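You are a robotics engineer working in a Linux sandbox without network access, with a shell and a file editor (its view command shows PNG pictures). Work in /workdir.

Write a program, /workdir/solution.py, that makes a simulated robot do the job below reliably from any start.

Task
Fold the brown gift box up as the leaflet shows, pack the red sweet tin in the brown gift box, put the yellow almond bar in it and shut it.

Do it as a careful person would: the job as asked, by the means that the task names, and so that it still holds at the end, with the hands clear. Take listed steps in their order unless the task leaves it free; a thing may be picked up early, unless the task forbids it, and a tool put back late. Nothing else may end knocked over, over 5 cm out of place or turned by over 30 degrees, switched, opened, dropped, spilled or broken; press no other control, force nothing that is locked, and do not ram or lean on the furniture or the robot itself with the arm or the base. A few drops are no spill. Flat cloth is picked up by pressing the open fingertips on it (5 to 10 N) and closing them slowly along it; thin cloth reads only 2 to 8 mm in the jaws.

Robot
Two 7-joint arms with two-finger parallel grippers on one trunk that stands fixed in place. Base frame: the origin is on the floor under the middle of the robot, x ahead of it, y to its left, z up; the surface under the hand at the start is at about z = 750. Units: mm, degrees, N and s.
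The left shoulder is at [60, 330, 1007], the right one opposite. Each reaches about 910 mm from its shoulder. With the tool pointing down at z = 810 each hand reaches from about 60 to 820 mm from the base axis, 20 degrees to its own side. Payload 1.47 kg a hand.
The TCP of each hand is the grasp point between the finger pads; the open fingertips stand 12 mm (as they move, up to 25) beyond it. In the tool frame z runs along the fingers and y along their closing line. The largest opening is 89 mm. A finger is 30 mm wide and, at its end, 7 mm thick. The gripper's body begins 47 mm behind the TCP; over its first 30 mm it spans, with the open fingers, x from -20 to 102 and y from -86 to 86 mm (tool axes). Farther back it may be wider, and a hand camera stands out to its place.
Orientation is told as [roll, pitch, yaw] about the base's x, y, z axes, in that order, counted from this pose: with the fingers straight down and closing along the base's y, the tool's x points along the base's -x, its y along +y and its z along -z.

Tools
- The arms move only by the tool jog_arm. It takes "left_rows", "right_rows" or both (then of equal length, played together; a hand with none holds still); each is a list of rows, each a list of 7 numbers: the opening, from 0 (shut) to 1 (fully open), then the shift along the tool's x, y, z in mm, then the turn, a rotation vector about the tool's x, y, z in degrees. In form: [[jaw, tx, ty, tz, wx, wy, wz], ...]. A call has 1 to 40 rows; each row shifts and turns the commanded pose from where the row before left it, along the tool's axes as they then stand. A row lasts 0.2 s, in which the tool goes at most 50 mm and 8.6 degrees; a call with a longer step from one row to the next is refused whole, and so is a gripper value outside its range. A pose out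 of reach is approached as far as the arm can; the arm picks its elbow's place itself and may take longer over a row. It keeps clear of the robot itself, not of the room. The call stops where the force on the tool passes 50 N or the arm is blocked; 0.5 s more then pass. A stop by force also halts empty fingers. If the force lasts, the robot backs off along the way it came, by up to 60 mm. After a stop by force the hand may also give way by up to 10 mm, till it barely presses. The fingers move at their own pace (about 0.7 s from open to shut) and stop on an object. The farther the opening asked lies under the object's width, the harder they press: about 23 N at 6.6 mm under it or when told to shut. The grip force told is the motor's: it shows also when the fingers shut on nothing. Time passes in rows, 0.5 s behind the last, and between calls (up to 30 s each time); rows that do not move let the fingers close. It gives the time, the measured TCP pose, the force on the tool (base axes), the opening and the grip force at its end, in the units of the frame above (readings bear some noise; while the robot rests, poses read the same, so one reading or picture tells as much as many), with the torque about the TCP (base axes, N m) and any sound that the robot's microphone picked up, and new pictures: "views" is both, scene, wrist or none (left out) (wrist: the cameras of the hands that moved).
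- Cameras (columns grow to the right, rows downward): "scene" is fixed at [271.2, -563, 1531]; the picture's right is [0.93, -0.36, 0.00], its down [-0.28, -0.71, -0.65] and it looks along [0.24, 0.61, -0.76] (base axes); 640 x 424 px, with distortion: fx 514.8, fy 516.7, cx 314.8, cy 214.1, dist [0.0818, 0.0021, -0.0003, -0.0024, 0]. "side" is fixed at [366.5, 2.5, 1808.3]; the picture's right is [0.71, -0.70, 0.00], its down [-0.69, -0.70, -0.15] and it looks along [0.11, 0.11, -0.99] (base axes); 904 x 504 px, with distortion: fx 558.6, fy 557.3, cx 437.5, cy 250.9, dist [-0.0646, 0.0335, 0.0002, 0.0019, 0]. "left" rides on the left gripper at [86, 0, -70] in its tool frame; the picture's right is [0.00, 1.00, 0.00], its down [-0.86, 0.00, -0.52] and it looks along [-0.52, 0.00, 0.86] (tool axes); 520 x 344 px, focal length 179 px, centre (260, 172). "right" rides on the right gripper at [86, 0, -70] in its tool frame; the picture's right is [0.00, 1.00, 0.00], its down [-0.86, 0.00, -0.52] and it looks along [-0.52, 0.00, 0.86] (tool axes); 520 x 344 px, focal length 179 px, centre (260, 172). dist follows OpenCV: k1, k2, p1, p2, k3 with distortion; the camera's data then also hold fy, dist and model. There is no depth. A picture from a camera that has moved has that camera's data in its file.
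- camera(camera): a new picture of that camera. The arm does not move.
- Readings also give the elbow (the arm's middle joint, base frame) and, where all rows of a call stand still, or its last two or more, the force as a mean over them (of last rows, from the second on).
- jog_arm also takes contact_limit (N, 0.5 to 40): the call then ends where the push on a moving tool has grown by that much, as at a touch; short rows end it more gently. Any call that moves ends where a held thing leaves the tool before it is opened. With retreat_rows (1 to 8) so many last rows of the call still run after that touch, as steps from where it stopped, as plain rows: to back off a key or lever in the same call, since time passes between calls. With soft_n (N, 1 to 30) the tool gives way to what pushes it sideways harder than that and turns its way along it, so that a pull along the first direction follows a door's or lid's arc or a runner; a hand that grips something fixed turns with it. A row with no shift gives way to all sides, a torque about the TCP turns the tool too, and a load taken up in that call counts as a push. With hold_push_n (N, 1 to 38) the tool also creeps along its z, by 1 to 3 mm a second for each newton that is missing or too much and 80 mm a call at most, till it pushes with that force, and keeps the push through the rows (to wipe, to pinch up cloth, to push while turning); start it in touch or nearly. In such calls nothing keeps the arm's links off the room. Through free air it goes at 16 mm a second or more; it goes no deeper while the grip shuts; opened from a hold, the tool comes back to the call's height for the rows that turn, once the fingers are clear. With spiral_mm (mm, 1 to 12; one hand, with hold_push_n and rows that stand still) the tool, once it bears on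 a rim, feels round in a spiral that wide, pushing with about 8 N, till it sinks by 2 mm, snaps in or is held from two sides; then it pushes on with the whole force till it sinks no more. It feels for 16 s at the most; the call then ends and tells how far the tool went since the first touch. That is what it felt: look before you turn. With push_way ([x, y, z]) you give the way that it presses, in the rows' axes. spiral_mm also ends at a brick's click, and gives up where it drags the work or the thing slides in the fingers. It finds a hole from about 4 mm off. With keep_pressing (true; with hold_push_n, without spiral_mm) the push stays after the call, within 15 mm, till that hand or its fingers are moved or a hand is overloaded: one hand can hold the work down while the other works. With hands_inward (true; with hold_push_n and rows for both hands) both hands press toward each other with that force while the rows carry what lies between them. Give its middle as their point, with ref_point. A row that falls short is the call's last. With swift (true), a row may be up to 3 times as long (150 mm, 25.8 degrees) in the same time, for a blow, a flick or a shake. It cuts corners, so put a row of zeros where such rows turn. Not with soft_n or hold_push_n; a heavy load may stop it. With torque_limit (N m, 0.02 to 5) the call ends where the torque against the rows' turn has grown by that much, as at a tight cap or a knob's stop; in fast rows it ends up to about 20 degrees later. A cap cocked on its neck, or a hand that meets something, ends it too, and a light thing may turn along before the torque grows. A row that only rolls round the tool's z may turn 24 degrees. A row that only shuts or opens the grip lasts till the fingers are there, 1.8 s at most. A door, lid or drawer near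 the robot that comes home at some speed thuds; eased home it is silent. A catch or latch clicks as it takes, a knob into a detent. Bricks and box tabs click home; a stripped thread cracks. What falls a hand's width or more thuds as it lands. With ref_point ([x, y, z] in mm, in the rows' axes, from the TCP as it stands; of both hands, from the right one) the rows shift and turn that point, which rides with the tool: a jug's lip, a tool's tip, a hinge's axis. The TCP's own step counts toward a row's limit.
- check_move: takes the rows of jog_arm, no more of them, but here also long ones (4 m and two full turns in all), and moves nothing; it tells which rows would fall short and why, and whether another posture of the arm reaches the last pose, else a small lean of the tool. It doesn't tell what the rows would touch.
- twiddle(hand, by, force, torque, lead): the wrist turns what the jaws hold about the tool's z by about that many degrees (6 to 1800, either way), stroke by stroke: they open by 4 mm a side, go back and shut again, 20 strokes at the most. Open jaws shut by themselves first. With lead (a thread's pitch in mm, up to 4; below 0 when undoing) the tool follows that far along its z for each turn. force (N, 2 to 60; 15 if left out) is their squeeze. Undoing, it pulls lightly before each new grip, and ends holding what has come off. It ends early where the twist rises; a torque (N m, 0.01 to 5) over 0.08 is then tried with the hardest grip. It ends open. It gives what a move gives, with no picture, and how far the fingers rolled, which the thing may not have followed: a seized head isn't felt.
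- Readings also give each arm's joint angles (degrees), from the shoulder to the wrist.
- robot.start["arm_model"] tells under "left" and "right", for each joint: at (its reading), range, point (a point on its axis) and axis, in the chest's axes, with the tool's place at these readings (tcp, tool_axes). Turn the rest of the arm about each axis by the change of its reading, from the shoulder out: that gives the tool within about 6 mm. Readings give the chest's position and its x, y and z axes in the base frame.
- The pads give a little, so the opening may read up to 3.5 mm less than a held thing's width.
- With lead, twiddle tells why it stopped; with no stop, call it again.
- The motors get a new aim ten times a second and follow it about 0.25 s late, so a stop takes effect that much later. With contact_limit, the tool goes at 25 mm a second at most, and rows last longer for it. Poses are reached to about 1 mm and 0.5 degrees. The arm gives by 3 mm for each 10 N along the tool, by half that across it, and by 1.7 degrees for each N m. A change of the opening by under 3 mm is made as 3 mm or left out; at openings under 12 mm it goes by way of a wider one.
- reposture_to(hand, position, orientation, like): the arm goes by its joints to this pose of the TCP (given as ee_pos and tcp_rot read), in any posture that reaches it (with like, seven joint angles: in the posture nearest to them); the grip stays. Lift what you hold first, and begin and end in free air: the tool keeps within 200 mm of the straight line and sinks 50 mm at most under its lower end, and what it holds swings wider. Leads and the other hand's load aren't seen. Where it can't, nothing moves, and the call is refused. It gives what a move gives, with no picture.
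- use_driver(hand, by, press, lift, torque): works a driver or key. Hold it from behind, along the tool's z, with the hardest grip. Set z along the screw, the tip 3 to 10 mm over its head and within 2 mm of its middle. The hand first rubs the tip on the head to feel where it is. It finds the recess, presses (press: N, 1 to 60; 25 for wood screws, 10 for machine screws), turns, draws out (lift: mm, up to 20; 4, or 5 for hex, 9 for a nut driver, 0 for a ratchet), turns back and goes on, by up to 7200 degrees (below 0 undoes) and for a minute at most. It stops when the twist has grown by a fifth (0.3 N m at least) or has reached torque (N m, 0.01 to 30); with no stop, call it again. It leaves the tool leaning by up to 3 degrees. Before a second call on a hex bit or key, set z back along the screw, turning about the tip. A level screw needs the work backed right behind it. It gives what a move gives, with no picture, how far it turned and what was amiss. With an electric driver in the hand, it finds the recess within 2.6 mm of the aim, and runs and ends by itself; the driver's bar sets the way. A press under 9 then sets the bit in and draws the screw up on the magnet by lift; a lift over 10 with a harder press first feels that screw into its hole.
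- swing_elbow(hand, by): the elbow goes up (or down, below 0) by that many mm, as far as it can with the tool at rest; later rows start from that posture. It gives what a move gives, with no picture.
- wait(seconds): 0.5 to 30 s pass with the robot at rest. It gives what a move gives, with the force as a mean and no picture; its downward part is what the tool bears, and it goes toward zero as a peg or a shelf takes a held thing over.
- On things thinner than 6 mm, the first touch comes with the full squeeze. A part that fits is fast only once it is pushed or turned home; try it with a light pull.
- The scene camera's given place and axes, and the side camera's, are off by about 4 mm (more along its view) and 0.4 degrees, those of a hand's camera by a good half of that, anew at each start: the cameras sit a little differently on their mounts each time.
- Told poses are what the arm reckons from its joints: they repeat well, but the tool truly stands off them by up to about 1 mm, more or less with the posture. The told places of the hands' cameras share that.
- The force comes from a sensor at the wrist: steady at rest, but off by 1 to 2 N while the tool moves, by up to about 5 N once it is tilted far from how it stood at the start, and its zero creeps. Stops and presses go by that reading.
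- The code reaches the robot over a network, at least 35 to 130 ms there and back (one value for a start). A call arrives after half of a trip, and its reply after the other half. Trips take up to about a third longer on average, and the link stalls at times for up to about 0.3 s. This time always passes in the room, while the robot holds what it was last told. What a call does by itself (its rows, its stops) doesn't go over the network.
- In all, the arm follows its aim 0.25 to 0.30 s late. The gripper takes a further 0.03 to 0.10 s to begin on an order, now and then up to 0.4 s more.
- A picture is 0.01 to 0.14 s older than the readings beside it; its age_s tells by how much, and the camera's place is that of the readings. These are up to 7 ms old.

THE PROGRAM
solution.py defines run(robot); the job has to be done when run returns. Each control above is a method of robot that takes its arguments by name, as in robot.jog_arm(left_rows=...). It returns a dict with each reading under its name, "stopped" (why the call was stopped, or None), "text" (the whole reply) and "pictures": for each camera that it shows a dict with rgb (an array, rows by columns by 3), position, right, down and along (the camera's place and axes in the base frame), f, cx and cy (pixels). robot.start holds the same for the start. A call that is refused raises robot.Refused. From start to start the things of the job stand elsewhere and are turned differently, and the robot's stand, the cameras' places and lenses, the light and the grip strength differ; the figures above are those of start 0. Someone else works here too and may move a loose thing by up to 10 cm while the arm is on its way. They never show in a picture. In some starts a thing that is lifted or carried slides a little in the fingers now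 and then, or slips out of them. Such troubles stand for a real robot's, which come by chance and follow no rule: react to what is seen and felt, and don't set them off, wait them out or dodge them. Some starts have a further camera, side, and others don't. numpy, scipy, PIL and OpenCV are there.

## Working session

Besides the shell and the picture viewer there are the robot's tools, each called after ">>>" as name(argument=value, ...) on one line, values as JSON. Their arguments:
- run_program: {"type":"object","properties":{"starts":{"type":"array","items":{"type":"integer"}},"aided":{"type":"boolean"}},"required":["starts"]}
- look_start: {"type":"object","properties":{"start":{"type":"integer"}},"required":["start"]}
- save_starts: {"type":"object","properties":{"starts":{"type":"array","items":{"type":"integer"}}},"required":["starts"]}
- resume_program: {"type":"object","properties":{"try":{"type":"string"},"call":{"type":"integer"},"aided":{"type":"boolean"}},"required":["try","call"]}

Start 0 reads:
clock: 0.0
left_ee_pos: [391.3, 247.5, 1063.7]
left_tcp_rot: [0.0, -0.1, 0.1]
left_force: [0.0, 0.0, 0.0]
left_torque: [0.0, 0.0, 0.0]
left_gripper_width: 88.8
left_grip_force: 0.0
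left_joint angles: [81.7, -45.7, -45.6, 124.5, -30.9, 90.9, -134.3]
left_elbow: [70.0, 518.2, 1238.0]
right_ee_pos: [379.4, -93.6, 1110.9]
right_tcp_rot: [0.0, 0.1, 0.0]
right_force: [0.0, 0.0, 0.0]
right_torque: [0.0, 0.0, 0.0]
right_gripper_width: 88.8
right_grip_force: 0.1
right_joint angles: [47.0, -15.2, -8.8, 108.9, -2.3, 86.2, -141.4]
right_elbow: [48.1, -354.9, 1303.1]
chest position: [-0.1, -0.1, 1007.2]
chest axes: [[1.0, 0.0, 0.0], [0.0, 1.0, 0.0], [0.0, 0.0, 1.0]]
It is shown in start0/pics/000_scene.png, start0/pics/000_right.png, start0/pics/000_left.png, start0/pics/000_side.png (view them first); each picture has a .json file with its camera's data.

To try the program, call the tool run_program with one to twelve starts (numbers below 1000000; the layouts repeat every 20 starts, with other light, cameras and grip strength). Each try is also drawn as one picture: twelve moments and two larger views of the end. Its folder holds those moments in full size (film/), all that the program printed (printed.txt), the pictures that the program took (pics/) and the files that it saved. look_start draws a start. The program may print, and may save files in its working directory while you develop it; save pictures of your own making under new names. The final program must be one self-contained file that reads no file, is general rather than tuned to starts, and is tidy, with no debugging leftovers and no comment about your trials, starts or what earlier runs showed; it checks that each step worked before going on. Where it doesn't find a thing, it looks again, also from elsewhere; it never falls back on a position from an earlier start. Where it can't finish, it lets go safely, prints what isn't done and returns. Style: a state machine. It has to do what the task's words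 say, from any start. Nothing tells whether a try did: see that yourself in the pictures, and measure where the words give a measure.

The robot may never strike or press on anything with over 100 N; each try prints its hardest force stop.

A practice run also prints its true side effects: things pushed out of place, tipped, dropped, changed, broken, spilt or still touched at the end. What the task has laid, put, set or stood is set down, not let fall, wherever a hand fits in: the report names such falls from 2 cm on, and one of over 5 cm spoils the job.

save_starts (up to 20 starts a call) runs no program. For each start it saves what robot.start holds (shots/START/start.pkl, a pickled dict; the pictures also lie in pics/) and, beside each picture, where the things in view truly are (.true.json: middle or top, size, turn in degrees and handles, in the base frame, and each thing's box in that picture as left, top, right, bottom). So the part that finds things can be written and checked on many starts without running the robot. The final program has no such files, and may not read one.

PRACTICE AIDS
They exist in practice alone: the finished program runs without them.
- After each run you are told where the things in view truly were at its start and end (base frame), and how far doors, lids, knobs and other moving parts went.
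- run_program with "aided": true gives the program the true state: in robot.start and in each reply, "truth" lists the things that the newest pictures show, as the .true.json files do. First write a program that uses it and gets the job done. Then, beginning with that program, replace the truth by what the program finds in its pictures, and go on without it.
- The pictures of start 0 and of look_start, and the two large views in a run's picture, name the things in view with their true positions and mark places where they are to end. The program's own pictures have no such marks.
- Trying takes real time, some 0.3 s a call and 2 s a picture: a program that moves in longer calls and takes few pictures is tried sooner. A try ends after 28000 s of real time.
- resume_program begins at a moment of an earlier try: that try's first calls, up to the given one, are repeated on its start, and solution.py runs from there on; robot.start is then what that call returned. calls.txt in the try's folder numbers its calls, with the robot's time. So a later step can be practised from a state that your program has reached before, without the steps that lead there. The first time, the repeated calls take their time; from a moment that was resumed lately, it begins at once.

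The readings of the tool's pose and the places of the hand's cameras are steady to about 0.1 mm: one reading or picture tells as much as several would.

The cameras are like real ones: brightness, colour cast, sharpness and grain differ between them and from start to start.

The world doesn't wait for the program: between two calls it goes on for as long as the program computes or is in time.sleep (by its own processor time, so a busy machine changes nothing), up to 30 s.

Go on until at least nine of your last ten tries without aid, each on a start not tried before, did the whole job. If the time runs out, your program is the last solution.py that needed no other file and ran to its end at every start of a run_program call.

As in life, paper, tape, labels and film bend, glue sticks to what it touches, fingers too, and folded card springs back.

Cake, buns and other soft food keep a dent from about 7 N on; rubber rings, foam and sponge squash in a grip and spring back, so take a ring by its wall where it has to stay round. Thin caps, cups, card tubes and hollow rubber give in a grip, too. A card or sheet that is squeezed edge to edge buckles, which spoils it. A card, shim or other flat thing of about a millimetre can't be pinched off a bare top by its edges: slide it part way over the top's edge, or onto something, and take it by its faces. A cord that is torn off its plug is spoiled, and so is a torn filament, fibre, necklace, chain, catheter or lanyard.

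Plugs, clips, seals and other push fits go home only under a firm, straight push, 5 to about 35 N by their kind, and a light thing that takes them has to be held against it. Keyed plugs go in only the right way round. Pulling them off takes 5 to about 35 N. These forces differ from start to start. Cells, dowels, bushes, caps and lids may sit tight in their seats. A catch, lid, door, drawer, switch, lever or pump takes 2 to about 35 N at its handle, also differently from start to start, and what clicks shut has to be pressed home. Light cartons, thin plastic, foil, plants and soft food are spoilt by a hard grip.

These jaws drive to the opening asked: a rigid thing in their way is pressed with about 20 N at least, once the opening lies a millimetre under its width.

```bash
cd /workdir && ls -laR . | head -60 && cat start0/pics/*.json && nproc && free -g && python3 --version
```

```text
.:
total 16
drwxr-xr-x  4 agent agent 4096 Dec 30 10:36 .
drwxr-xr-x 22 root  root  4096 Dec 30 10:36 ..
drwxr-xr-x  2 agent agent 4096 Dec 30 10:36 pics
drwxr-xr-x  3 agent agent 4096 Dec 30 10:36 start0

./pics:
total 8
drwxr-xr-x 2 agent agent 4096 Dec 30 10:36 .
drwxr-xr-x 4 agent agent 4096 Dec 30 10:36 ..

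./start0:
total 12
drwxr-xr-x 3 agent agent 4096 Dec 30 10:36 .
drwxr-xr-x 4 agent agent 4096 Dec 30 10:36 ..
drwxr-xr-x 2 agent agent 4096 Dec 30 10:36 pics

./start0/pics:
total 1628
drwxr-xr-x 2 agent agent   4096 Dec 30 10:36 .
drwxr-xr-x 3 agent agent   4096 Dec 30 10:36 ..
-rw-r--r-- 1 agent agent    193 Jan  1  1970 000_left.json
-rw-r--r-- 1 agent agent 250321 Jan  1  1970 000_left.png
-rw-r--r-- 1 agent agent    193 Jan  1  1970 000_right.json
-rw-r--r-- 1 agent agent 274618 Jan  1  1970 000_right.png
-rw-r--r-- 1 agent agent    276 Jan  1  1970 000_scene.json
-rw-r--r-- 1 agent agent 376653 Jan  1  1970 000_scene.png
-rw-r--r-- 1 agent agent    270 Jan  1  1970 000_side.json
-rw-r--r-- 1 agent agent 732379 Jan  1  1970 000_side.png
{"position": [305.5, 246.5, 1134.4], "right": [-0.0007, 1.0, 0.0006], "down": [0.8555, 0.0002, 0.5179], "along": [0.5179, 0.0009, -0.8555], "f": 179.4, "cx": 260.0, "cy": 172.0, "age_s": 0.036}{"position": [294.1, -93.5, 1180.9], "right": [-0.0002, 1.0, 0.001], "down": [0.8572, -0.0003, 0.5151], "along": [0.5151, 0.0009, -0.8572], "f": 179.4, "cx": 260.0, "cy": 172.0, "age_s": 0.041}{"position": [271.2, -563.0, 1531.0], "right": [0.9316, -0.3635, 0.0], "down": [-0.2758, -0.7068, -0.6515], "along": [0.2368, 0.6069, -0.7587], "f": 514.8, "cx": 314.8, "cy": 214.1, "fy": 516.7, "dist": [0.0818, 0.0021, -0.0003, -0.0024, 0], "model": "radial", "age_s": 0.057}{"position": [366.5, 2.5, 1808.3], "right": [0.7131, -0.701, 0.0], "down": [-0.6926, -0.7046, -0.1543], "along": [0.1082, 0.1101, -0.988], "f": 558.6, "cx": 437.5, "cy": 250.9, "fy": 557.3, "dist": [-0.0646, 0.0335, 0.0002, 0.0019, 0], "model": "radial", "age_s": 0.116}2
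               total        used        free      shared  buff/cache   available
Mem:               3           0           3           0           0           3
Swap:              0           0           0
Python 3.13.15
```

View /workdir/start0/pics/000_scene.png

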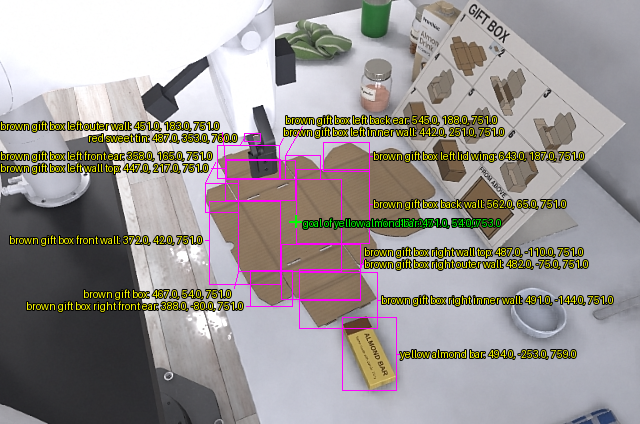

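View /workdir/start0/pics/000_side.png

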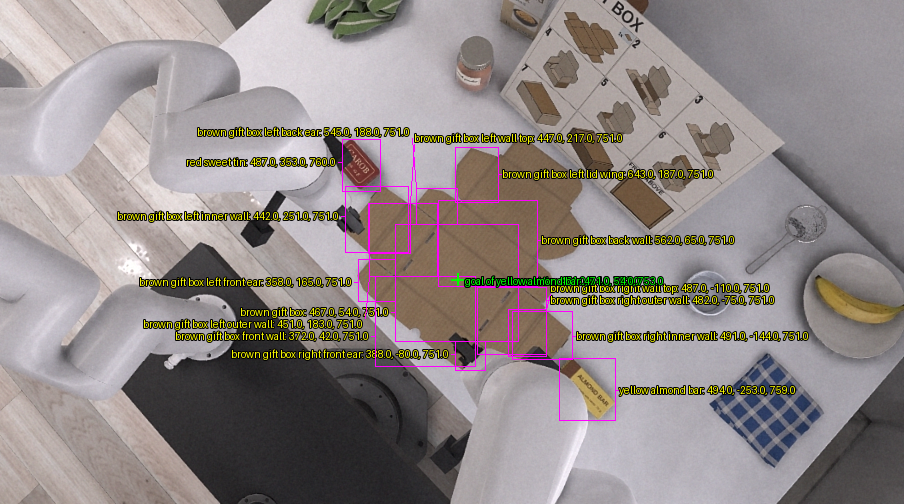

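View /workdir/start0/pics/000_left.png

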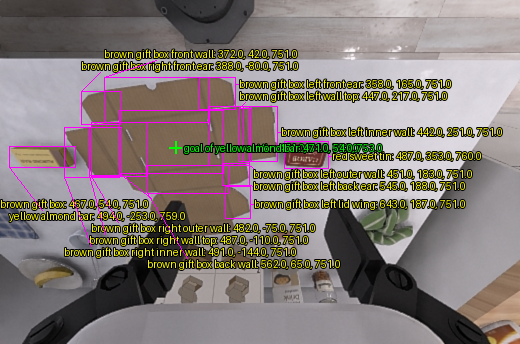

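View /workdir/start0/pics/000_right.png

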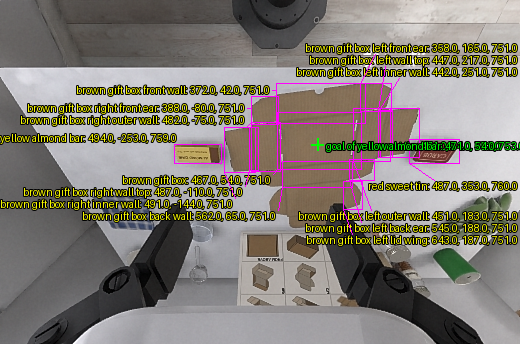

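>>> save_starts(starts=[0,1,2,3,4,5,6,7,8,9,10,11,12,13,14,15,16,17,18,19])

```text
shots/0: start.pkl, pics/000_scene.true.json, pics/000_right.true.json, pics/000_left.true.json, pics/000_side.true.json
shots/1: start.pkl, pics/000_scene.true.json, pics/000_right.true.json, pics/000_left.true.json, pics/000_side.true.json
shots/2: start.pkl, pics/000_scene.true.json, pics/000_right.true.json, pics/000_left.true.json, pics/000_side.true.json
shots/3: start.pkl, pics/000_scene.true.json, pics/000_right.true.json, pics/000_left.true.json, pics/000_side.true.json
shots/4: start.pkl, pics/000_scene.true.json, pics/000_right.true.json, pics/000_left.true.json, pics/000_side.true.json
shots/5: start.pkl, pics/000_scene.true.json, pics/000_right.true.json, pics/000_left.true.json, pics/000_side.true.json
shots/6: start.pkl, pics/000_scene.true.json, pics/000_right.true.json, pics/000_left.true.json, pics/000_side.true.json
shots/7: start.pkl, pics/000_scene.true.json, pics/000_right.true.json, pics/000_left.true.json, pics/000_side.true.json
shots/8: start.pkl, pics/000_scene.true.json, pics/000_right.true.json, pics/000_left.true.json, pics/000_side.true.json
shots/9: start.pkl, pics/000_scene.true.json, pics/000_right.true.json, pics/000_left.true.json, pics/000_side.true.json
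shots/10: start.pkl, pics/000_scene.true.json, pics/000_right.true.json, pics/000_left.true.json, pics/000_side.true.json
shots/11: start.pkl, pics/000_scene.true.json, pics/000_right.true.json, pics/000_left.true.json, pics/000_side.true.json
shots/12: start.pkl, pics/000_scene.true.json, pics/000_right.true.json, pics/000_left.true.json, pics/000_side.true.json
shots/13: start.pkl, pics/000_scene.true.json, pics/000_right.true.json, pics/000_left.true.json, pics/000_side.true.json
shots/14: start.pkl, pics/000_scene.true.json, pics/000_right.true.json, pics/000_left.true.json, pics/000_side.true.json
shots/15: start.pkl, pics/000_scene.true.json, pics/000_right.true.json, pics/000_left.true.json, pics/000_side.true.json
shots/16: start.pkl, pics/000_scene.true.json, pics/000_right.true.json, pics/000_left.true.json, pics/000_side.true.json
shots/17: start.pkl, pics/000_scene.true.json, pics/000_right.true.json, pics/000_left.true.json, pics/000_side.true.json
shots/18: start.pkl, pics/000_scene.true.json, pics/000_right.true.json, pics/000_left.true.json, pics/000_side.true.json
shots/19: start.pkl, pics/000_scene.true.json, pics/000_right.true.json, pics/000_left.true.json, pics/000_side.true.json
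```

```bash
cd /workdir && ls shots/0 shots/0/pics && cat shots/0/pics/000_scene.true.json && python3 -c "
import pickle
s=pickle.load(open('shots/0/start.pkl','rb'))
for k,v in s.items():
    if k!='pictures': print(k, ':', v)
for k,v in s['pictures'].items():
    print(k, {a:(b if a!='rgb' else b.shape) for a,b in v.items()})
"
```

```text
shots/0:
pics
start.pkl

shots/0/pics:
000_left.json
000_left.png
000_left.true.json
000_right.json
000_right.png
000_right.true.json
000_scene.json
000_scene.png
000_scene.true.json
000_side.json
000_side.png
000_side.true.json
{"time_s": 0.0, "things": [{"name": "brown gift box", "centre": [467.0, 54.0, 751.0], "size": [196.0, 128.0, 3.0], "yaw": -83.0, "tilt": 0, "foot_top_z": [750.0, 753.0], "box": [238, 179, 341, 271]}, {"name": "red sweet tin", "centre": [487.0, 353.0, 760.0], "size": [92.0, 56.0, 20.0], "yaw": -94.0, "tilt": 0, "foot_top_z": [750.0, 770.0], "box": [244, 133, 260, 141]}, {"name": "brown gift box inside", "top": [471.0, 54.0, 753.0], "size": [152.0, 101.0], "yaw": -83.0}, {"name": "yellow almond bar", "centre": [494.0, -253.0, 759.0], "size": [110.0, 44.0, 18.0], "yaw": -91.0, "tilt": 0, "foot_top_z": [750.0, 768.0], "box": [342, 317, 396, 390]}, {"name": "brown gift box left inner wall", "centre": [442.0, 251.0, 751.0], "handles": [[440.0, 275.0, 751.0]], "moves": "turns", "axis": [0.99, 0.12, 0.0], "pivot": [446.0, 221.0, 751.0], "now": 0.0, "shut_open": [90.0, 0.0], "box": [217, 145, 279, 178]}, {"name": "brown gift box left wall top", "centre": [447.0, 217.0, 751.0], "moves": "turns", "axis": [0.99, 0.12, 0.0], "pivot": [447.0, 214.0, 751.0], "now": 0.0, "shut_open": [90.0, 0.0], "box": [226, 159, 280, 179]}, {"name": "brown gift box left outer wall", "centre": [451.0, 183.0, 751.0], "moves": "turns", "axis":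 [0.99, 0.12, 0.0], "pivot": [455.0, 151.0, 751.0], "now": 0.0, "shut_open": [90.0, 0.0], "box": [225, 160, 295, 200]}, {"name": "brown gift box left front ear", "centre": [358.0, 165.0, 751.0], "handles": [[359.0, 189.0, 751.0]], "moves": "turns", "axis": [0.99, 0.12, 0.0], "pivot": [360.0, 136.0, 751.0], "now": -0.0, "shut_open": [90.0, 0.0], "box": [205, 183, 238, 212]}, {"name": "brown gift box left back ear", "centre": [545.0, 188.0, 751.0], "handles": [[538.0, 211.0, 751.0]], "moves": "turns", "axis": [0.99, 0.12, 0.0], "pivot": [551.0, 160.0, 751.0], "now": 0.0, "shut_open": [90.0, 0.0], "box": [285, 155, 320, 179]}, {"name": "brown gift box right front ear", "centre": [388.0, -80.0, 751.0], "handles": [[395.0, -103.0, 751.0]], "moves": "turns", "axis": [-0.99, -0.12, 0.0], "pivot": [383.0, -52.0, 751.0], "now": -0.0, "shut_open": [90.0, 0.0], "box": [250, 270, 292, 306]}, {"name": "brown gift box front wall", "centre": [372.0, 42.0, 751.0], "moves": "turns", "axis": [-0.12, 0.99, 0.0], "pivot": [403.0, 46.0, 751.0], "now": 0.0, "shut_open": [90.0, 0.0], "box": [209, 201, 280, 284]}, {"name": "brown gift box right outer wall", "centre": [482.0, -75.0, 751.0], "moves": "turns", "axis": [-0.99, -0.12, 0.0], "pivot": [479.0, -44.0, 751.0], "now": 0.0, "shut_open": [90.0, 0.0], "box": [281, 244, 360, 299]}, {"name": "brown gift box right wall top", "centre": [487.0, -110.0, 751.0], "moves": "turns", "axis": [-0.99, -0.12, 0.0], "pivot": [486.0, -106.0, 751.0], "now": 0.0, "shut_open": [90.0, 0.0], "box": [299, 269, 360, 300]}, {"name": "brown gift box right inner wall", "centre": [491.0, -144.0, 751.0], "handles": [[494.0, -167.0, 751.0]], "moves": "turns", "axis": [-0.99, -0.12, 0.0], "pivot": [487.0, -113.0, 751.0], "now": 0.0, "shut_open": [90.0, 0.0], "box": [299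, 272, 377, 328]}, {"name": "brown gift box back wall", "centre": [562.0, 65.0, 751.0], "moves": "turns", "axis": [0.12, -0.99, 0.0], "pivot": [530.0, 62.0, 751.0], "now": -0.0, "shut_open": [90.0, 0.0], "box": [296, 169, 369, 243]}, {"name": "brown gift box left lid wing", "centre": [643.0, 187.0, 751.0], "handles": [[653.0, 211.0, 751.0]], "moves": "turns", "axis": [0.99, 0.12, 0.0], "pivot": [642.0, 163.0, 751.0], "now": 0.0, "shut_open": [90.0, 0.0], "box": [323, 142, 369, 171]}]}stopped : None
text : clock: 0.0
left_ee_pos: [391.3, 247.5, 1063.7]
left_tcp_rot: [0.0, -0.1, 0.1]
left_force: [0.0, 0.0, 0.0]
left_torque: [0.0, 0.0, 0.0]
left_gripper_width: 88.8
left_grip_force: 0.0
left_joint angles: [81.7, -45.7, -45.6, 124.5, -30.9, 90.9, -134.3]
left_elbow: [70.0, 518.2, 1238.0]
right_ee_pos: [379.4, -93.6, 1110.9]
right_tcp_rot: [0.0, 0.1, 0.0]
right_force: [0.0, 0.0, 0.0]
right_torque: [0.0, 0.0, 0.0]
right_gripper_width: 88.8
right_grip_force: 0.1
right_joint angles: [47.0, -15.2, -8.8, 108.9, -2.3, 86.2, -141.4]
right_elbow: [48.1, -354.9, 1303.1]
chest position: [-0.1, -0.1, 1007.2]
chest axes: [[1.0, 0.0, 0.0], [0.0, 1.0, 0.0], [0.0, 0.0, 1.0]]
clock : 0.0
left_ee_pos : [391.3, 247.5, 1063.7]
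left_tcp_rot : [0.0, -0.1, 0.1]
left_force : [0.0, 0.0, 0.0]
left_torque : [0.0, 0.0, 0.0]
left_gripper_width : 88.8
left_grip_force : 0.0
left_joint angles : [81.7, -45.7, -45.6, 124.5, -30.9, 90.9, -134.3]
left_elbow : [70.0, 518.2, 1238.0]
right_ee_pos : [379.4, -93.6, 1110.9]
right_tcp_rot : [0.0, 0.1, 0.0]
right_force : [0.0, 0.0, 0.0]
right_torque : [0.0, 0.0, 0.0]
right_gripper_width : 88.8
right_grip_force : 0.1
right_joint angles : [47.0, -15.2, -8.8, 108.9, -2.3, 86.2, -141.4]
right_elbow : [48.1, -354.9, 1303.1]
chest position : [-0.1, -0.1, 1007.2]
chest axes : [[1.0, 0.0, 0.0], [0.0, 1.0, 0.0], [0.0, 0.0, 1.0]]
arm_model : {'left': {'at': [81.69, -45.73, -45.61, 124.5, -30.88, 90.93, -134.34], 'range': [[-175.0, 175.0], [-116.0, 118.0], [-175.0, 175.0], [-3.0, 181.0], [-175.0, 175.0], [-95.0, 178.0], [-175.0, 175.0]], 'point': [[60.0, 330.0, 0.0], [60.0, 330.0, 0.0], [29.7, 537.6, 204.5], [70.5, 517.7, 230.8], [337.6, 301.6, 303.4], [337.6, 301.6, 303.4], [391.0, 247.3, 206.5]], 'axis': [[0.0, 0.0, -1.0], [0.9895, 0.1446, 0.0], [0.1035, -0.7086, -0.698], [0.6201, 0.5947, -0.5117], [-0.6996, 0.7144, -0.0175], [0.7145, 0.6997, 0.0016], [-0.002, -0.0002, 1.0]], 'slides': [False, False, False, False, False, False, False], 'tcp': [391.3, 247.3, 56.7], 'tool_axes': [[-1.0, -0.001, -0.002], [-0.001, 1.0, 0.0002], [0.002, 0.0002, -1.0]]}, 'right': {'at': [46.99, -15.23, -8.82, 108.91, -2.25, 86.2, -141.38], 'range': [[-175.0, 175.0], [-116.0, 118.0], [-175.0, 175.0], [-3.0, 181.0], [-175.0, 175.0], [-95.0, 178.0], [-175.0, 175.0]], 'point': [[60.0, -330.0, 0.0], [60.0, -330.0, 0.0], [7.5, -386.3, 282.7], [47.5, -355.2, 296.3], [320.5, -141.0, 350.6], [320.5, -141.0, 350.6], [379.7, -93.6, 253.6]], 'axis': [[0.0, 0.0, 1.0], [-0.7313, 0.6821, 0.0], [-0.1792, -0.1921,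 0.9649], [-0.6217, 0.7822, 0.0403], [0.7794, 0.6229, -0.0671], [-0.6242, 0.7812, 0.0011], [-0.0012, 0.0004, -1.0]], 'slides': [False, False, False, False, False, False, False], 'tcp': [379.6, -93.5, 103.8], 'tool_axes': [[-1.0, -0.0002, 0.0012], [-0.0002, 1.0, 0.0004], [-0.0012, 0.0004, -1.0]]}}
scene {'position': array([ 271.2, -563. , 1531. ]), 'right': array([ 0.9316, -0.3635,  0.    ]), 'down': array([-0.2758, -0.7068, -0.6515]), 'along': array([ 0.2368,  0.6069, -0.7587]), 'f': 514.8, 'cx': 314.8, 'cy': 214.1, 'fy': 516.7, 'dist': array([ 0.0818,  0.0021, -0.0003, -0.0024,  0.    ]), 'model': 'radial', 'age_s': 0.057, 'rgb': (424, 640, 3)}
right {'position': array([ 294.1,  -93.5, 1180.9]), 'right': array([-2.e-04,  1.e+00,  1.e-03]), 'down': array([ 8.572e-01, -3.000e-04,  5.151e-01]), 'along': array([ 0.5151,  0.0009, -0.8572]), 'f': 179.4, 'cx': 260.0, 'cy': 172.0, 'age_s': 0.041, 'rgb': (344, 520, 3)}
left {'position': array([ 305.5,  246.5, 1134.4]), 'right': array([-7.e-04,  1.e+00,  6.e-04]), 'down': array([8.555e-01, 2.000e-04, 5.179e-01]), 'along': array([ 0.5179,  0.0009, -0.8555]), 'f': 179.4, 'cx': 260.0, 'cy': 172.0, 'age_s': 0.036, 'rgb': (344, 520, 3)}
side {'position': array([ 366.5,    2.5, 1808.3]), 'right': array([ 0.7131, -0.701 ,  0.    ]), 'down': array([-0.6926, -0.7046, -0.1543]), 'along': array([ 0.1082,  0.1101, -0.988 ]), 'f': 558.6, 'cx': 437.5, 'cy': 250.9, 'fy': 557.3, 'dist': array([-0.0646,  0.0335,  0.0002,  0.0019,  0.    ]), 'model': 'radial', 'age_s': 0.116, 'rgb': (504, 904, 3)}
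```

```bash
cd /workdir && python3 -c "
import json,pickle
for s in range(20):
    T={}
    for c in ['scene','side','left','right']:
        try:
            for t in json.load(open(f'shots/{s}/pics/000_{c}.true.json'))['things']: T[t['name']]=t
        except FileNotFoundError: pass
    st=pickle.load(open(f'shots/{s}/start.pkl','rb'))
    print(s, list(st['pictures'].keys()), st['left_ee_pos'], st['right_ee_pos'], st['chest position'])
    for n in ['brown gift box','red sweet tin','yellow almond bar','brown gift box inside']:
        t=T.get(n)
        if t: print('   ',n, t.get('centre',t.get('top')), t['size'], t['yaw'])
    print('    others', [n for n in T if not n.startswith('brown') and n not in ('red sweet tin','yellow almond bar')], len(T))
"
python3 -c "
import json
T={}
for c in ['scene','side','left','right']:
    for t in json.load(open(f'/workdir/shots/0/pics/000_{c}.true.json'))['things']: T[t['name']]=t
for t in T.values(): print(t)
"
```

```text
0 ['scene', 'right', 'left', 'side'] [391.3, 247.5, 1063.7] [379.4, -93.6, 1110.9] [-0.1, -0.1, 1007.2]
    brown gift box [467.0, 54.0, 751.0] [196.0, 128.0, 3.0] -83.0
    red sweet tin [487.0, 353.0, 760.0] [92.0, 56.0, 20.0] -94.0
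    yellow almond bar [494.0, -253.0, 759.0] [110.0, 44.0, 18.0] -91.0
    brown gift box inside [471.0, 54.0, 753.0] [152.0, 101.0] -83.0
    others [] 16
1 ['scene', 'right', 'left', 'side'] [404.3, 225.5, 1032.1] [421.2, -191.8, 1025.2] [0.1, -0.2, 1007.0]
    brown gift box [523.0, 21.0, 751.0] [196.0, 128.0, 3.0] -94.0
    red sweet tin [530.0, 304.0, 760.0] [92.0, 56.0, 20.0] -87.0
    yellow almond bar [550.0, -310.0, 759.0] [110.0, 44.0, 18.0] -90.0
    brown gift box inside [527.0, 20.0, 753.0] [152.0, 101.0] -94.0
    others [] 16
2 ['scene', 'right', 'left', 'side'] [440.3, 144.1, 1012.3] [423.1, -188.7, 1053.3] [0.0, 0.0, 1006.9]
    brown gift box [531.0, -23.0, 751.0] [196.0, 128.0, 3.0] -89.0
    red sweet tin [528.0, 260.0, 760.0] [92.0, 56.0, 20.0] -79.0
    yellow almond bar [536.0, -359.0, 759.0] [110.0, 44.0, 18.0] -93.0
    brown gift box inside [535.0, -23.0, 753.0] [152.0, 101.0] -89.0
    others [] 16
3 ['scene', 'right', 'left', 'side'] [446.7, 121.0, 1051.7] [421.4, -327.5, 1056.8] [0.0, -0.1, 1006.9]
    brown gift box [572.0, -99.0, 751.0] [196.0, 128.0, 3.0] -94.0
    red sweet tin [595.0, 208.0, 760.0] [92.0, 56.0, 20.0] -88.0
    yellow almond bar [600.0, -410.0, 759.0] [110.0, 44.0, 18.0] -90.0
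    brown gift box inside [576.0, -99.0, 753.0] [152.0, 101.0] -94.0
    others [] 16
4 ['scene', 'right', 'left', 'side'] [383.5, 80.6, 1058.8] [393.0, -244.1, 1048.1] [-0.2, -0.1, 1006.9]
    brown gift box [516.0, -102.0, 751.0] [196.0, 128.0, 3.0] -74.0
    red sweet tin [535.0, 204.0, 760.0] [92.0, 56.0, 20.0] -77.0
    yellow almond bar [542.0, -405.0, 759.0] [110.0, 44.0, 18.0] -89.0
    brown gift box inside [520.0, -101.0, 753.0] [152.0, 101.0] -74.0
    others [] 16
5 ['scene', 'right', 'left', 'side'] [380.3, 262.8, 1070.1] [385.0, -71.4, 1111.9] [-0.0, 0.0, 1006.9]
    brown gift box [483.0, 132.0, 751.0] [196.0, 128.0, 3.0] -86.0
    red sweet tin [499.0, 417.0, 760.0] [92.0, 56.0, 20.0] -103.0
    yellow almond bar [493.0, -209.0, 759.0] [110.0, 44.0, 18.0] -91.0
    brown gift box inside [487.0, 132.0, 753.0] [152.0, 101.0] -86.0
    others [] 16
6 ['scene', 'right', 'left', 'side'] [418.4, 198.8, 1086.8] [359.1, -155.0, 1090.3] [-0.1, 0.0, 1007.0]
    brown gift box [464.0, 4.0, 751.0] [196.0, 128.0, 3.0] -81.0
    red sweet tin [501.0, 302.0, 760.0] [92.0, 56.0, 20.0] -87.0
    yellow almond bar [509.0, -314.0, 759.0] [110.0, 44.0, 18.0] -100.0
    brown gift box inside [468.0, 4.0, 753.0] [152.0, 101.0] -81.0
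    others [] 16
7 ['scene', 'right', 'left', 'side'] [430.7, 170.2, 1035.0] [440.1, -258.2, 1026.1] [0.0, -0.1, 1007.1]
    brown gift box [520.0, -35.0, 751.0] [196.0, 128.0, 3.0] -89.0
    red sweet tin [553.0, 251.0, 760.0] [92.0, 56.0, 20.0] -95.0
    yellow almond bar [556.0, -364.0, 759.0] [110.0, 44.0, 18.0] -81.0
    brown gift box inside [524.0, -35.0, 753.0] [152.0, 101.0] -89.0
    others [] 16
8 ['scene', 'right', 'left', 'side'] [396.4, 238.7, 1074.4] [497.3, -65.8, 1046.7] [-0.0, -0.0, 1007.1]
    brown gift box [567.0, 109.0, 751.0] [196.0, 128.0, 3.0] -93.0
    red sweet tin [599.0, 398.0, 760.0] [92.0, 56.0, 20.0] -89.0
    yellow almond bar [596.0, -207.0, 759.0] [110.0, 44.0, 18.0] -94.0
    brown gift box inside [571.0, 109.0, 753.0] [152.0, 101.0] -93.0
    others [] 16
9 ['scene', 'right', 'left', 'side'] [439.9, 144.4, 1025.8] [416.1, -202.4, 1025.6] [-0.1, -0.1, 1006.9]
    brown gift box [524.0, 8.0, 751.0] [196.0, 128.0, 3.0] -107.0
    red sweet tin [544.0, 300.0, 760.0] [92.0, 56.0, 20.0] -79.0
    yellow almond bar [556.0, -309.0, 759.0] [110.0, 44.0, 18.0] -92.0
    brown gift box inside [528.0, 7.0, 753.0] [152.0, 101.0] -107.0
    others [] 16
10 ['scene', 'right', 'left', 'side'] [422.1, 190.4, 1071.8] [369.0, -130.9, 1102.9] [-0.1, -0.0, 1007.1]
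    brown gift box [515.0, 51.0, 751.0] [196.0, 128.0, 3.0] -79.0
    red sweet tin [558.0, 355.0, 760.0] [92.0, 56.0, 20.0] -79.0
    yellow almond bar [543.0, -265.0, 759.0] [110.0, 44.0, 18.0] -83.0
    brown gift box inside [518.0, 52.0, 753.0] [152.0, 101.0] -79.0
    others [] 16
11 ['scene', 'right', 'left', 'side'] [425.4, 181.9, 1034.2] [366.4, -137.7, 1110.4] [0.0, -0.1, 1006.9]
    brown gift box [474.0, 49.0, 751.0] [196.0, 128.0, 3.0] -89.0
    red sweet tin [510.0, 358.0, 760.0] [92.0, 56.0, 20.0] -81.0
    yellow almond bar [483.0, -257.0, 759.0] [110.0, 44.0, 18.0] -83.0
    brown gift box inside [478.0, 49.0, 753.0] [152.0, 101.0] -89.0
    others [] 16
12 ['scene', 'right', 'left', 'side'] [369.0, 131.6, 1083.1] [423.4, -186.9, 1052.9] [0.0, -0.0, 1007.2]
    brown gift box [478.0, -35.0, 751.0] [196.0, 128.0, 3.0] -97.0
    red sweet tin [501.0, 258.0, 760.0] [92.0, 56.0, 20.0] -86.0
    yellow almond bar [500.0, -360.0, 759.0] [110.0, 44.0, 18.0] -90.0
    brown gift box inside [482.0, -36.0, 753.0] [152.0, 101.0] -97.0
    others [] 16
13 ['scene', 'right', 'left', 'side'] [432.1, 165.2, 1052.3] [424.6, -183.5, 1077.9] [0.0, 0.2, 1007.1]
    brown gift box [469.0, 12.0, 751.0] [196.0, 128.0, 3.0] -84.0
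    red sweet tin [488.0, 303.0, 760.0] [92.0, 56.0, 20.0] -78.0
    yellow almond bar [501.0, -310.0, 759.0] [110.0, 44.0, 18.0] -82.0
    brown gift box inside [473.0, 12.0, 753.0] [152.0, 101.0] -84.0
    others [] 16
14 ['scene', 'right', 'left', 'side'] [413.8, 208.0, 1079.7] [445.6, -673.2, 991.8] [-0.1, -0.0, 1007.1]
    brown gift box [521.0, 21.0, 751.0] [196.0, 128.0, 3.0] -108.0
    red sweet tin [551.0, 302.0, 760.0] [92.0, 56.0, 20.0] -100.0
    yellow almond bar [537.0, -305.0, 759.0] [110.0, 44.0, 18.0] -95.0
    brown gift box inside [525.0, 20.0, 753.0] [152.0, 101.0] -108.0
    others ['napkin'] 13
15 ['scene', 'right', 'left', 'side'] [421.2, 191.5, 1055.2] [432.1, -166.2, 1013.8] [-0.0, 0.0, 1006.9]
    brown gift box [563.0, -23.0, 751.0] [196.0, 128.0, 3.0] -60.0
    red sweet tin [607.0, 266.0, 760.0] [92.0, 56.0, 20.0] -86.0
    yellow almond bar [600.0, -362.0, 759.0] [110.0, 44.0, 18.0] -86.0
    brown gift box inside [567.0, -21.0, 753.0] [152.0, 101.0] -60.0
    others [] 16
16 ['scene', 'right', 'left', 'side'] [427.8, 319.7, 1020.7] [491.3, -85.8, 1021.0] [0.0, -0.1, 1007.0]
    brown gift box [577.0, 106.0, 751.0] [196.0, 128.0, 3.0] -77.0
    red sweet tin [584.0, 407.0, 760.0] [92.0, 56.0, 20.0] -83.0
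    yellow almond bar [599.0, -213.0, 759.0] [110.0, 44.0, 18.0] -90.0
    brown gift box inside [581.0, 107.0, 753.0] [152.0, 101.0] -77.0
    others [] 16
17 ['scene', 'right', 'left', 'side'] [372.4, 121.7, 1111.3] [498.6, -273.8, 1025.3] [-0.1, -0.1, 1006.9]
    brown gift box [563.0, 0.0, 751.0] [196.0, 128.0, 3.0] -90.0
    red sweet tin [594.0, 304.0, 760.0] [92.0, 56.0, 20.0] -86.0
    yellow almond bar [602.0, -311.0, 759.0] [110.0, 44.0, 18.0] -85.0
    brown gift box inside [567.0, 0.0, 753.0] [152.0, 101.0] -90.0
    others [] 16
18 ['scene', 'right', 'left', 'side'] [371.0, 125.3, 1069.9] [412.8, -210.7, 1057.5] [0.1, 0.0, 1006.9]
    brown gift box [520.0, 6.0, 751.0] [196.0, 128.0, 3.0] -101.0
    red sweet tin [544.0, 311.0, 760.0] [92.0, 56.0, 20.0] -77.0
    yellow almond bar [550.0, -310.0, 759.0] [110.0, 44.0, 18.0] -90.0
    brown gift box inside [524.0, 5.0, 753.0] [152.0, 101.0] -101.0
    others [] 16
19 ['scene', 'right', 'left', 'side'] [406.4, 221.2, 1042.3] [421.1, -193.0, 1082.7] [-0.2, 0.0, 1007.1]
    brown gift box [482.0, 25.0, 751.0] [196.0, 128.0, 3.0] -101.0
    red sweet tin [501.0, 312.0, 760.0] [92.0, 56.0, 20.0] -116.0
    yellow almond bar [497.0, -305.0, 759.0] [110.0, 44.0, 18.0] -99.0
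    brown gift box inside [486.0, 24.0, 753.0] [152.0, 101.0] -101.0
    others [] 16
{'name': 'brown gift box', 'centre': [467.0, 54.0, 751.0], 'size': [196.0, 128.0, 3.0], 'yaw': -83.0, 'tilt': 0, 'foot_top_z': [750.0, 753.0], 'box': [277, 112, 361, 169]}
{'name': 'red sweet tin', 'centre': [487.0, 353.0, 760.0], 'size': [92.0, 56.0, 20.0], 'yaw': -94.0, 'tilt': 0, 'foot_top_z': [750.0, 770.0], 'box': [409, 139, 459, 163]}
{'name': 'brown gift box inside', 'top': [471.0, 54.0, 753.0], 'size': [152.0, 101.0], 'yaw': -83.0}
{'name': 'yellow almond bar', 'centre': [494.0, -253.0, 759.0], 'size': [110.0, 44.0, 18.0], 'yaw': -91.0, 'tilt': 0, 'foot_top_z': [750.0, 768.0], 'box': [174, 144, 221, 163]}
{'name': 'brown gift box left inner wall', 'centre': [442.0, 251.0, 751.0], 'handles': [[440.0, 275.0, 751.0]], 'moves': 'turns', 'axis': [0.99, 0.12, 0.0], 'pivot': [446.0, 221.0, 751.0], 'now': 0.0, 'shut_open': [90.0, 0.0], 'box': [380, 108, 419, 157]}
{'name': 'brown gift box left wall top', 'centre': [447.0, 217.0, 751.0], 'moves': 'turns', 'axis': [0.99, 0.12, 0.0], 'pivot': [447.0, 214.0, 751.0], 'now': 0.0, 'shut_open': [90.0, 0.0], 'box': [378, 110, 392, 157]}
{'name': 'brown gift box left outer wall', 'centre': [451.0, 183.0, 751.0], 'moves': 'turns', 'axis': [0.99, 0.12, 0.0], 'pivot': [455.0, 151.0, 751.0], 'now': 0.0, 'shut_open': [90.0, 0.0], 'box': [353, 108, 390, 161]}
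{'name': 'brown gift box left front ear', 'centre': [358.0, 165.0, 751.0], 'handles': [[359.0, 189.0, 751.0]], 'moves': 'turns', 'axis': [0.99, 0.12, 0.0], 'pivot': [360.0, 136.0, 751.0], 'now': -0.0, 'shut_open': [90.0, 0.0], 'box': [360, 83, 391, 111]}
{'name': 'brown gift box left back ear', 'centre': [545.0, 188.0, 751.0], 'handles': [[538.0, 211.0, 751.0]], 'moves': 'turns', 'axis': [0.99, 0.12, 0.0], 'pivot': [551.0, 160.0, 751.0], 'now': 0.0, 'shut_open': [90.0, 0.0], 'box': [349, 159, 374, 180]}
{'name': 'brown gift box right front ear', 'centre': [388.0, -80.0, 751.0], 'handles': [[395.0, -103.0, 751.0]], 'moves': 'turns', 'axis': [-0.99, -0.12, 0.0], 'pivot': [383.0, -52.0, 751.0], 'now': -0.0, 'shut_open': [90.0, 0.0], 'box': [251, 96, 278, 124]}
{'name': 'brown gift box front wall', 'centre': [372.0, 42.0, 751.0], 'moves': 'turns', 'axis': [-0.12, 0.99, 0.0], 'pivot': [403.0, 46.0, 751.0], 'now': 0.0, 'shut_open': [90.0, 0.0], 'box': [276, 83, 365, 123]}
{'name': 'brown gift box right outer wall', 'centre': [482.0, -75.0, 751.0], 'moves': 'turns', 'axis': [-0.99, -0.12, 0.0], 'pivot': [479.0, -44.0, 751.0], 'now': 0.0, 'shut_open': [90.0, 0.0], 'box': [251, 122, 280, 171]}
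{'name': 'brown gift box right wall top', 'centre': [487.0, -110.0, 751.0], 'moves': 'turns', 'axis': [-0.99, -0.12, 0.0], 'pivot': [486.0, -106.0, 751.0], 'now': 0.0, 'shut_open': [90.0, 0.0], 'box': [249, 127, 258, 170]}
{'name': 'brown gift box right inner wall', 'centre': [491.0, -144.0, 751.0], 'handles': [[494.0, -167.0, 751.0]], 'moves': 'turns', 'axis': [-0.99, -0.12, 0.0], 'pivot': [487.0, -113.0, 751.0], 'now': 0.0, 'shut_open': [90.0, 0.0], 'box': [224, 127, 255, 172]}
{'name': 'brown gift box back wall', 'centre': [562.0, 65.0, 751.0], 'moves': 'turns', 'axis': [0.12, -0.99, 0.0], 'pivot': [530.0, 62.0, 751.0], 'now': -0.0, 'shut_open': [90.0, 0.0], 'box': [282, 161, 352, 187]}
{'name': 'brown gift box left lid wing', 'centre': [643.0, 187.0, 751.0], 'handles': [[653.0, 211.0, 751.0]], 'moves': 'turns', 'axis': [0.99, 0.12, 0.0], 'pivot': [642.0, 163.0, 751.0], 'now': 0.0, 'shut_open': [90.0, 0.0], 'box': [343, 181, 362, 209]}
```

```bash
cd /workdir && mkdir -p w && python3 -c "
from PIL import Image
import pickle
s=pickle.load(open('shots/0/start.pkl','rb'))
im=Image.fromarray(s['pictures']['side']['rgb'])
im.crop((480,0,800,240)).resize((1280,960),Image.LANCZOS).save('w/leaf0.png')
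im.crop((320,120,640,440)).resize((1280,1280),Image.LANCZOS).save('w/box0.png')
"
```

```text
(no output)
```

View /workdir/w/leaf0.png

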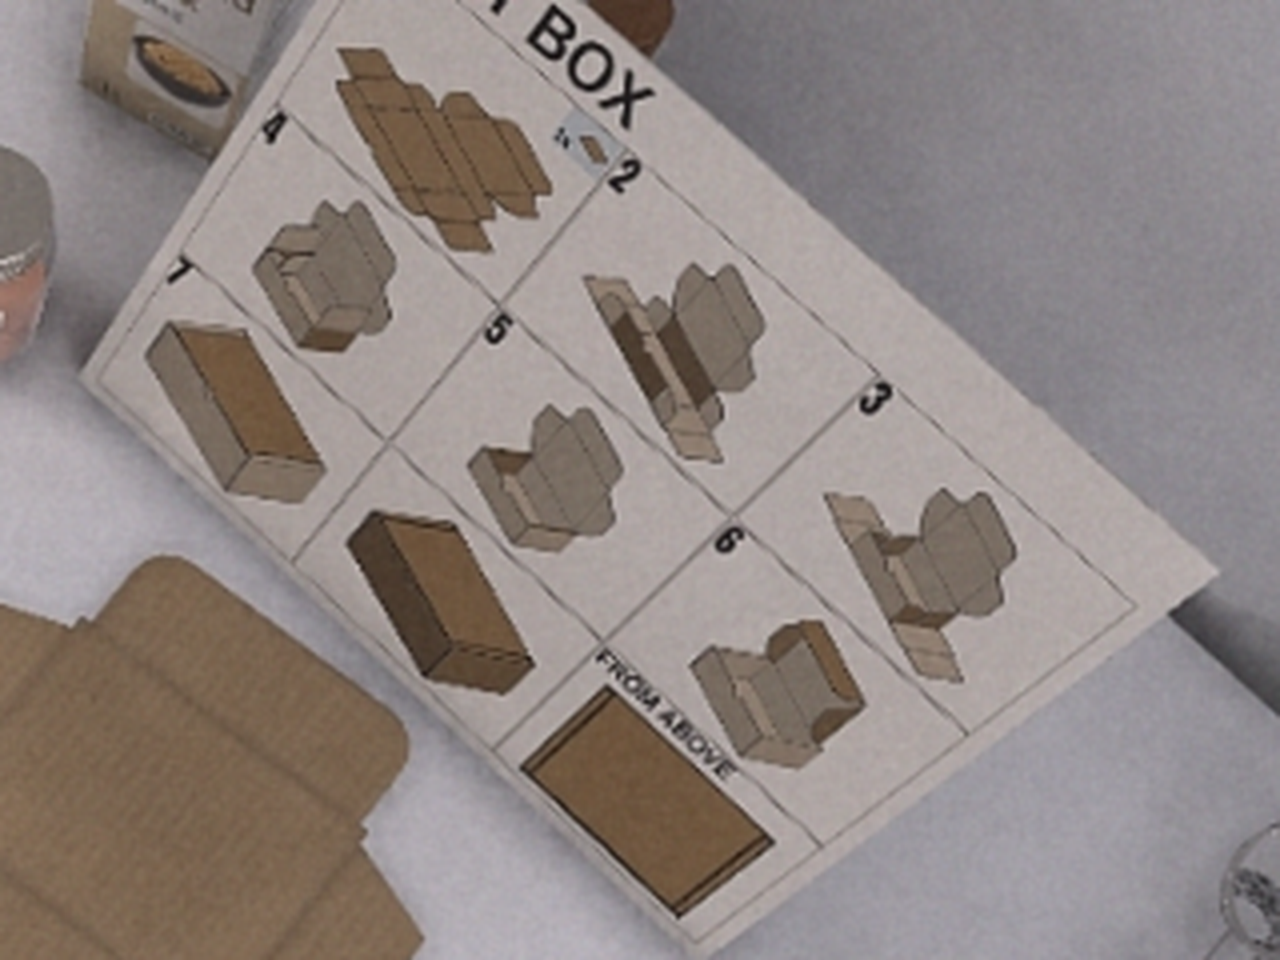

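View /workdir/w/box0.png

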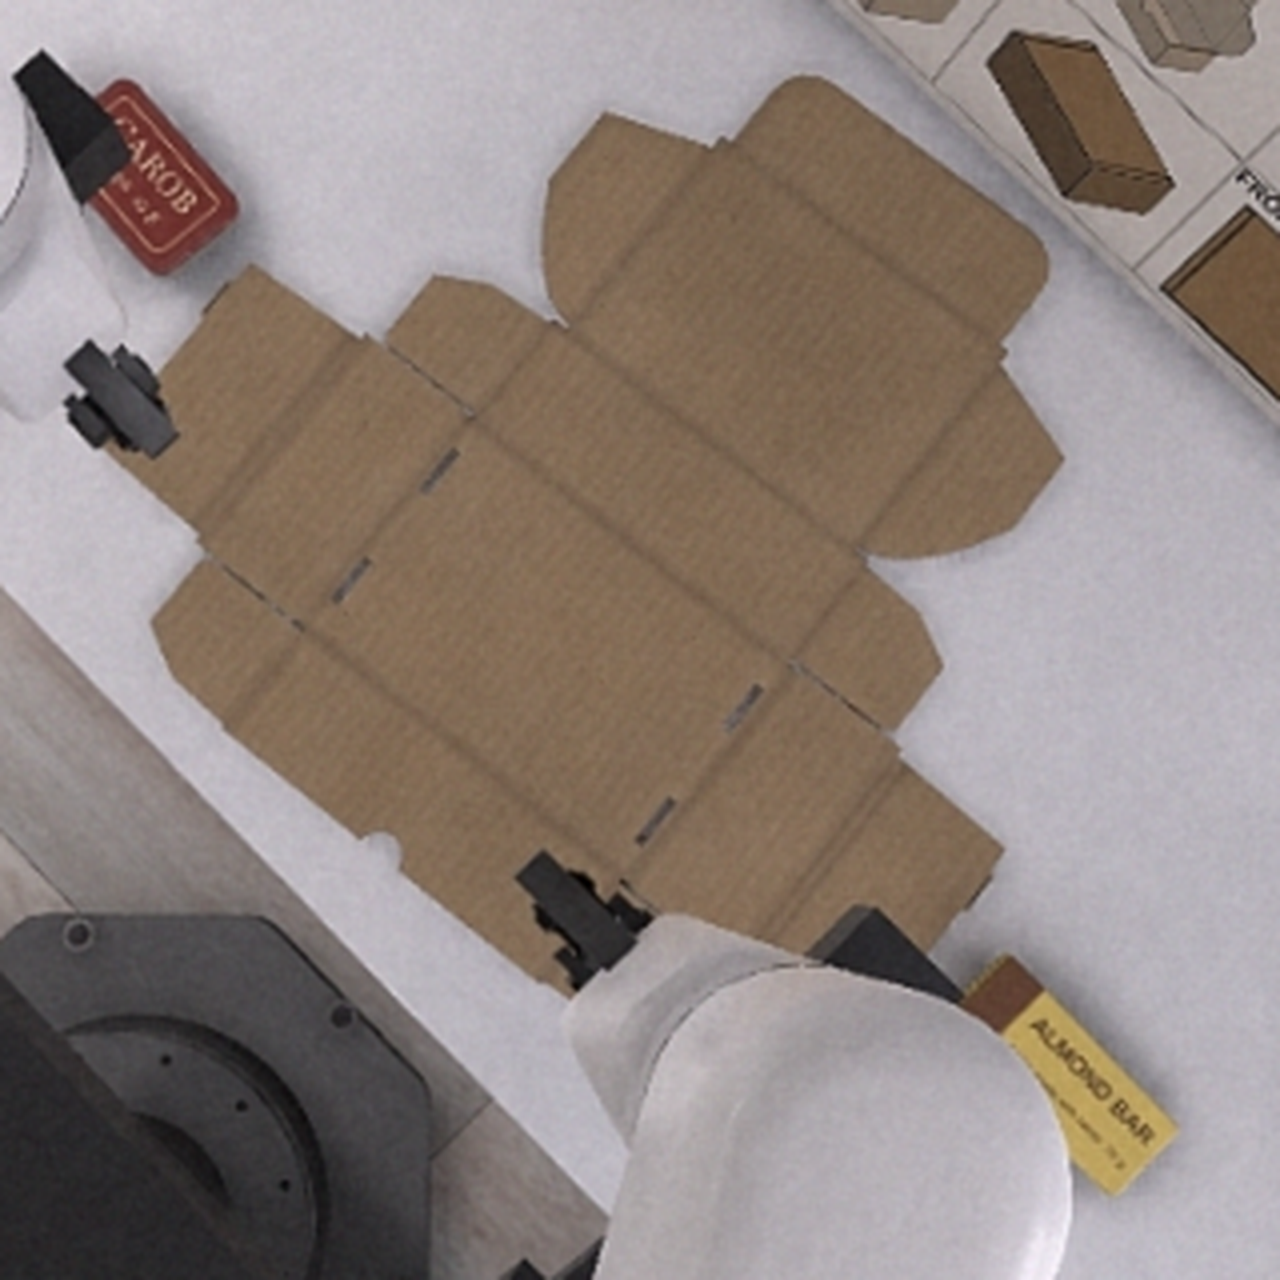

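```bash
cd /workdir && python3 -c "
from PIL import Image, ImageDraw
import pickle
for cam,(w,h) in [('side',(602,336)),('scene',(480,318))]:
  for part in range(2):
    n=3 if cam=='side' else 4
    M=Image.new('RGB',(w*n,h*((10+n-1)//n)))
    for i in range(10):
        s=pickle.load(open(f'shots/{part*10+i}/start.pkl','rb'))
        im=Image.fromarray(s['pictures'][cam]['rgb']); print(cam,part*10+i,im.size, s['pictures'][cam]['position'], s['pictures'][cam]['f'], s['pictures'][cam].get('model'))
        im=im.resize((w,h)); ImageDraw.Draw(im).text((5,5),str(part*10+i),fill=(255,0,0))
        M.paste(im,((i%n)*w,(i//n)*h))
    M.save(f'w/all_{cam}{part}.png')
"
```

```text
side 0 (904, 504) [ 366.5    2.5 1808.3] 558.6 radial
side 1 (904, 504) [ 342.8   38.7 1801.8] 523.1 radial
side 2 (904, 504) [ 420.8 -173.4 1814.2] 402.3 radial
side 3 (904, 504) [ 379.7 -363.6 1751.3] 412.0 radial
side 4 (904, 504) [ 387.  -181.4 1801.7] 568.9 radial
side 5 (904, 504) [ 542.6   35.8 1822.4] 440.8 radial
side 6 (904, 504) [ 348.8  -82.  1798.6] 588.4 radial
side 7 (904, 504) [ 394.4  -60.1 1799.8] 539.5 radial
side 8 (904, 504) [ 474.5  -58.  1790.2] 426.8 radial
side 9 (904, 504) [ 428.1 -161.8 1795.5] 619.2 radial
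side 10 (904, 504) [ 359.2 -119.1 1774.8] 617.2 radial
side 11 (904, 504) [ 384.8  -29.7 1799.8] 483.0 radial
side 12 (904, 504) [ 380.6  -69.2 1810.6] 481.6 radial
side 13 (904, 504) [ 303.6 -178.1 1781.8] 376.8 radial
side 14 (904, 504) [ 266.1  -41.3 1886. ] 561.9 radial
side 15 (904, 504) [ 486.1 -583.8 1625.2] 432.9 radial
side 16 (904, 504) [ 449.9 -177.7 1773.5] 427.8 radial
side 17 (904, 504) [ 479.7   81.3 1805.1] 354.9 radial
side 18 (904, 504) [ 385.5 -221.9 1775.9] 564.4 radial
side 19 (904, 504) [ 365.7 -168.6 1792.3] 382.4 radial
scene 0 (640, 424) [ 271.2 -563.  1531. ] 514.8 radial
scene 1 (640, 424) [ 380.5  699.6 1449.2] 432.0 radial
scene 2 (640, 424) [ 187.8 -715.9 1407.2] 558.8 radial
scene 3 (640, 424) [-114.9 -875.3 1573.6] 558.8 radial
scene 4 (640, 424) [ 366.7  549.7 1501.6] 419.4 radial
scene 5 (640, 424) [ 197.9 -594.9 1383.4] 482.1 radial
scene 6 (640, 424) [ 274.9  625.9 1494.8] 502.9 radial
scene 7 (640, 424) [  52.4 -593.2 1921.8] 558.8 radial
scene 8 (640, 424) [ 362.9  756.  1450.3] 438.6 radial
scene 9 (640, 424) [ 425.   669.3 1485.1] 417.9 radial
scene 10 (640, 424) [ 358.7  765.7 1384. ] 437.1 radial
scene 11 (640, 424) [ 308.8 -687.5 1364.8] 411.0 radial
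scene 12 (640, 424) [ 365.2  549.  1563.6] 493.8 radial
scene 13 (640, 424) [ 294.   732.2 1372. ] 501.7 radial
scene 14 (640, 424) [ 201.6 -709.9 1691.7] 510.5 radial
scene 15 (640, 424) [ 707.5  438.3 1656.8] 409.8 radial
scene 16 (640, 424) [ 784.8  702.1 1557. ] 447.3 radial
scene 17 (640, 424) [ 133.6  824.4 1711.9] 558.8 radial
scene 18 (640, 424) [ 195.6  995.6 1564.2] 558.8 radial
scene 19 (640, 424) [ 989.4  293.  1624.6] 466.8 radial
```

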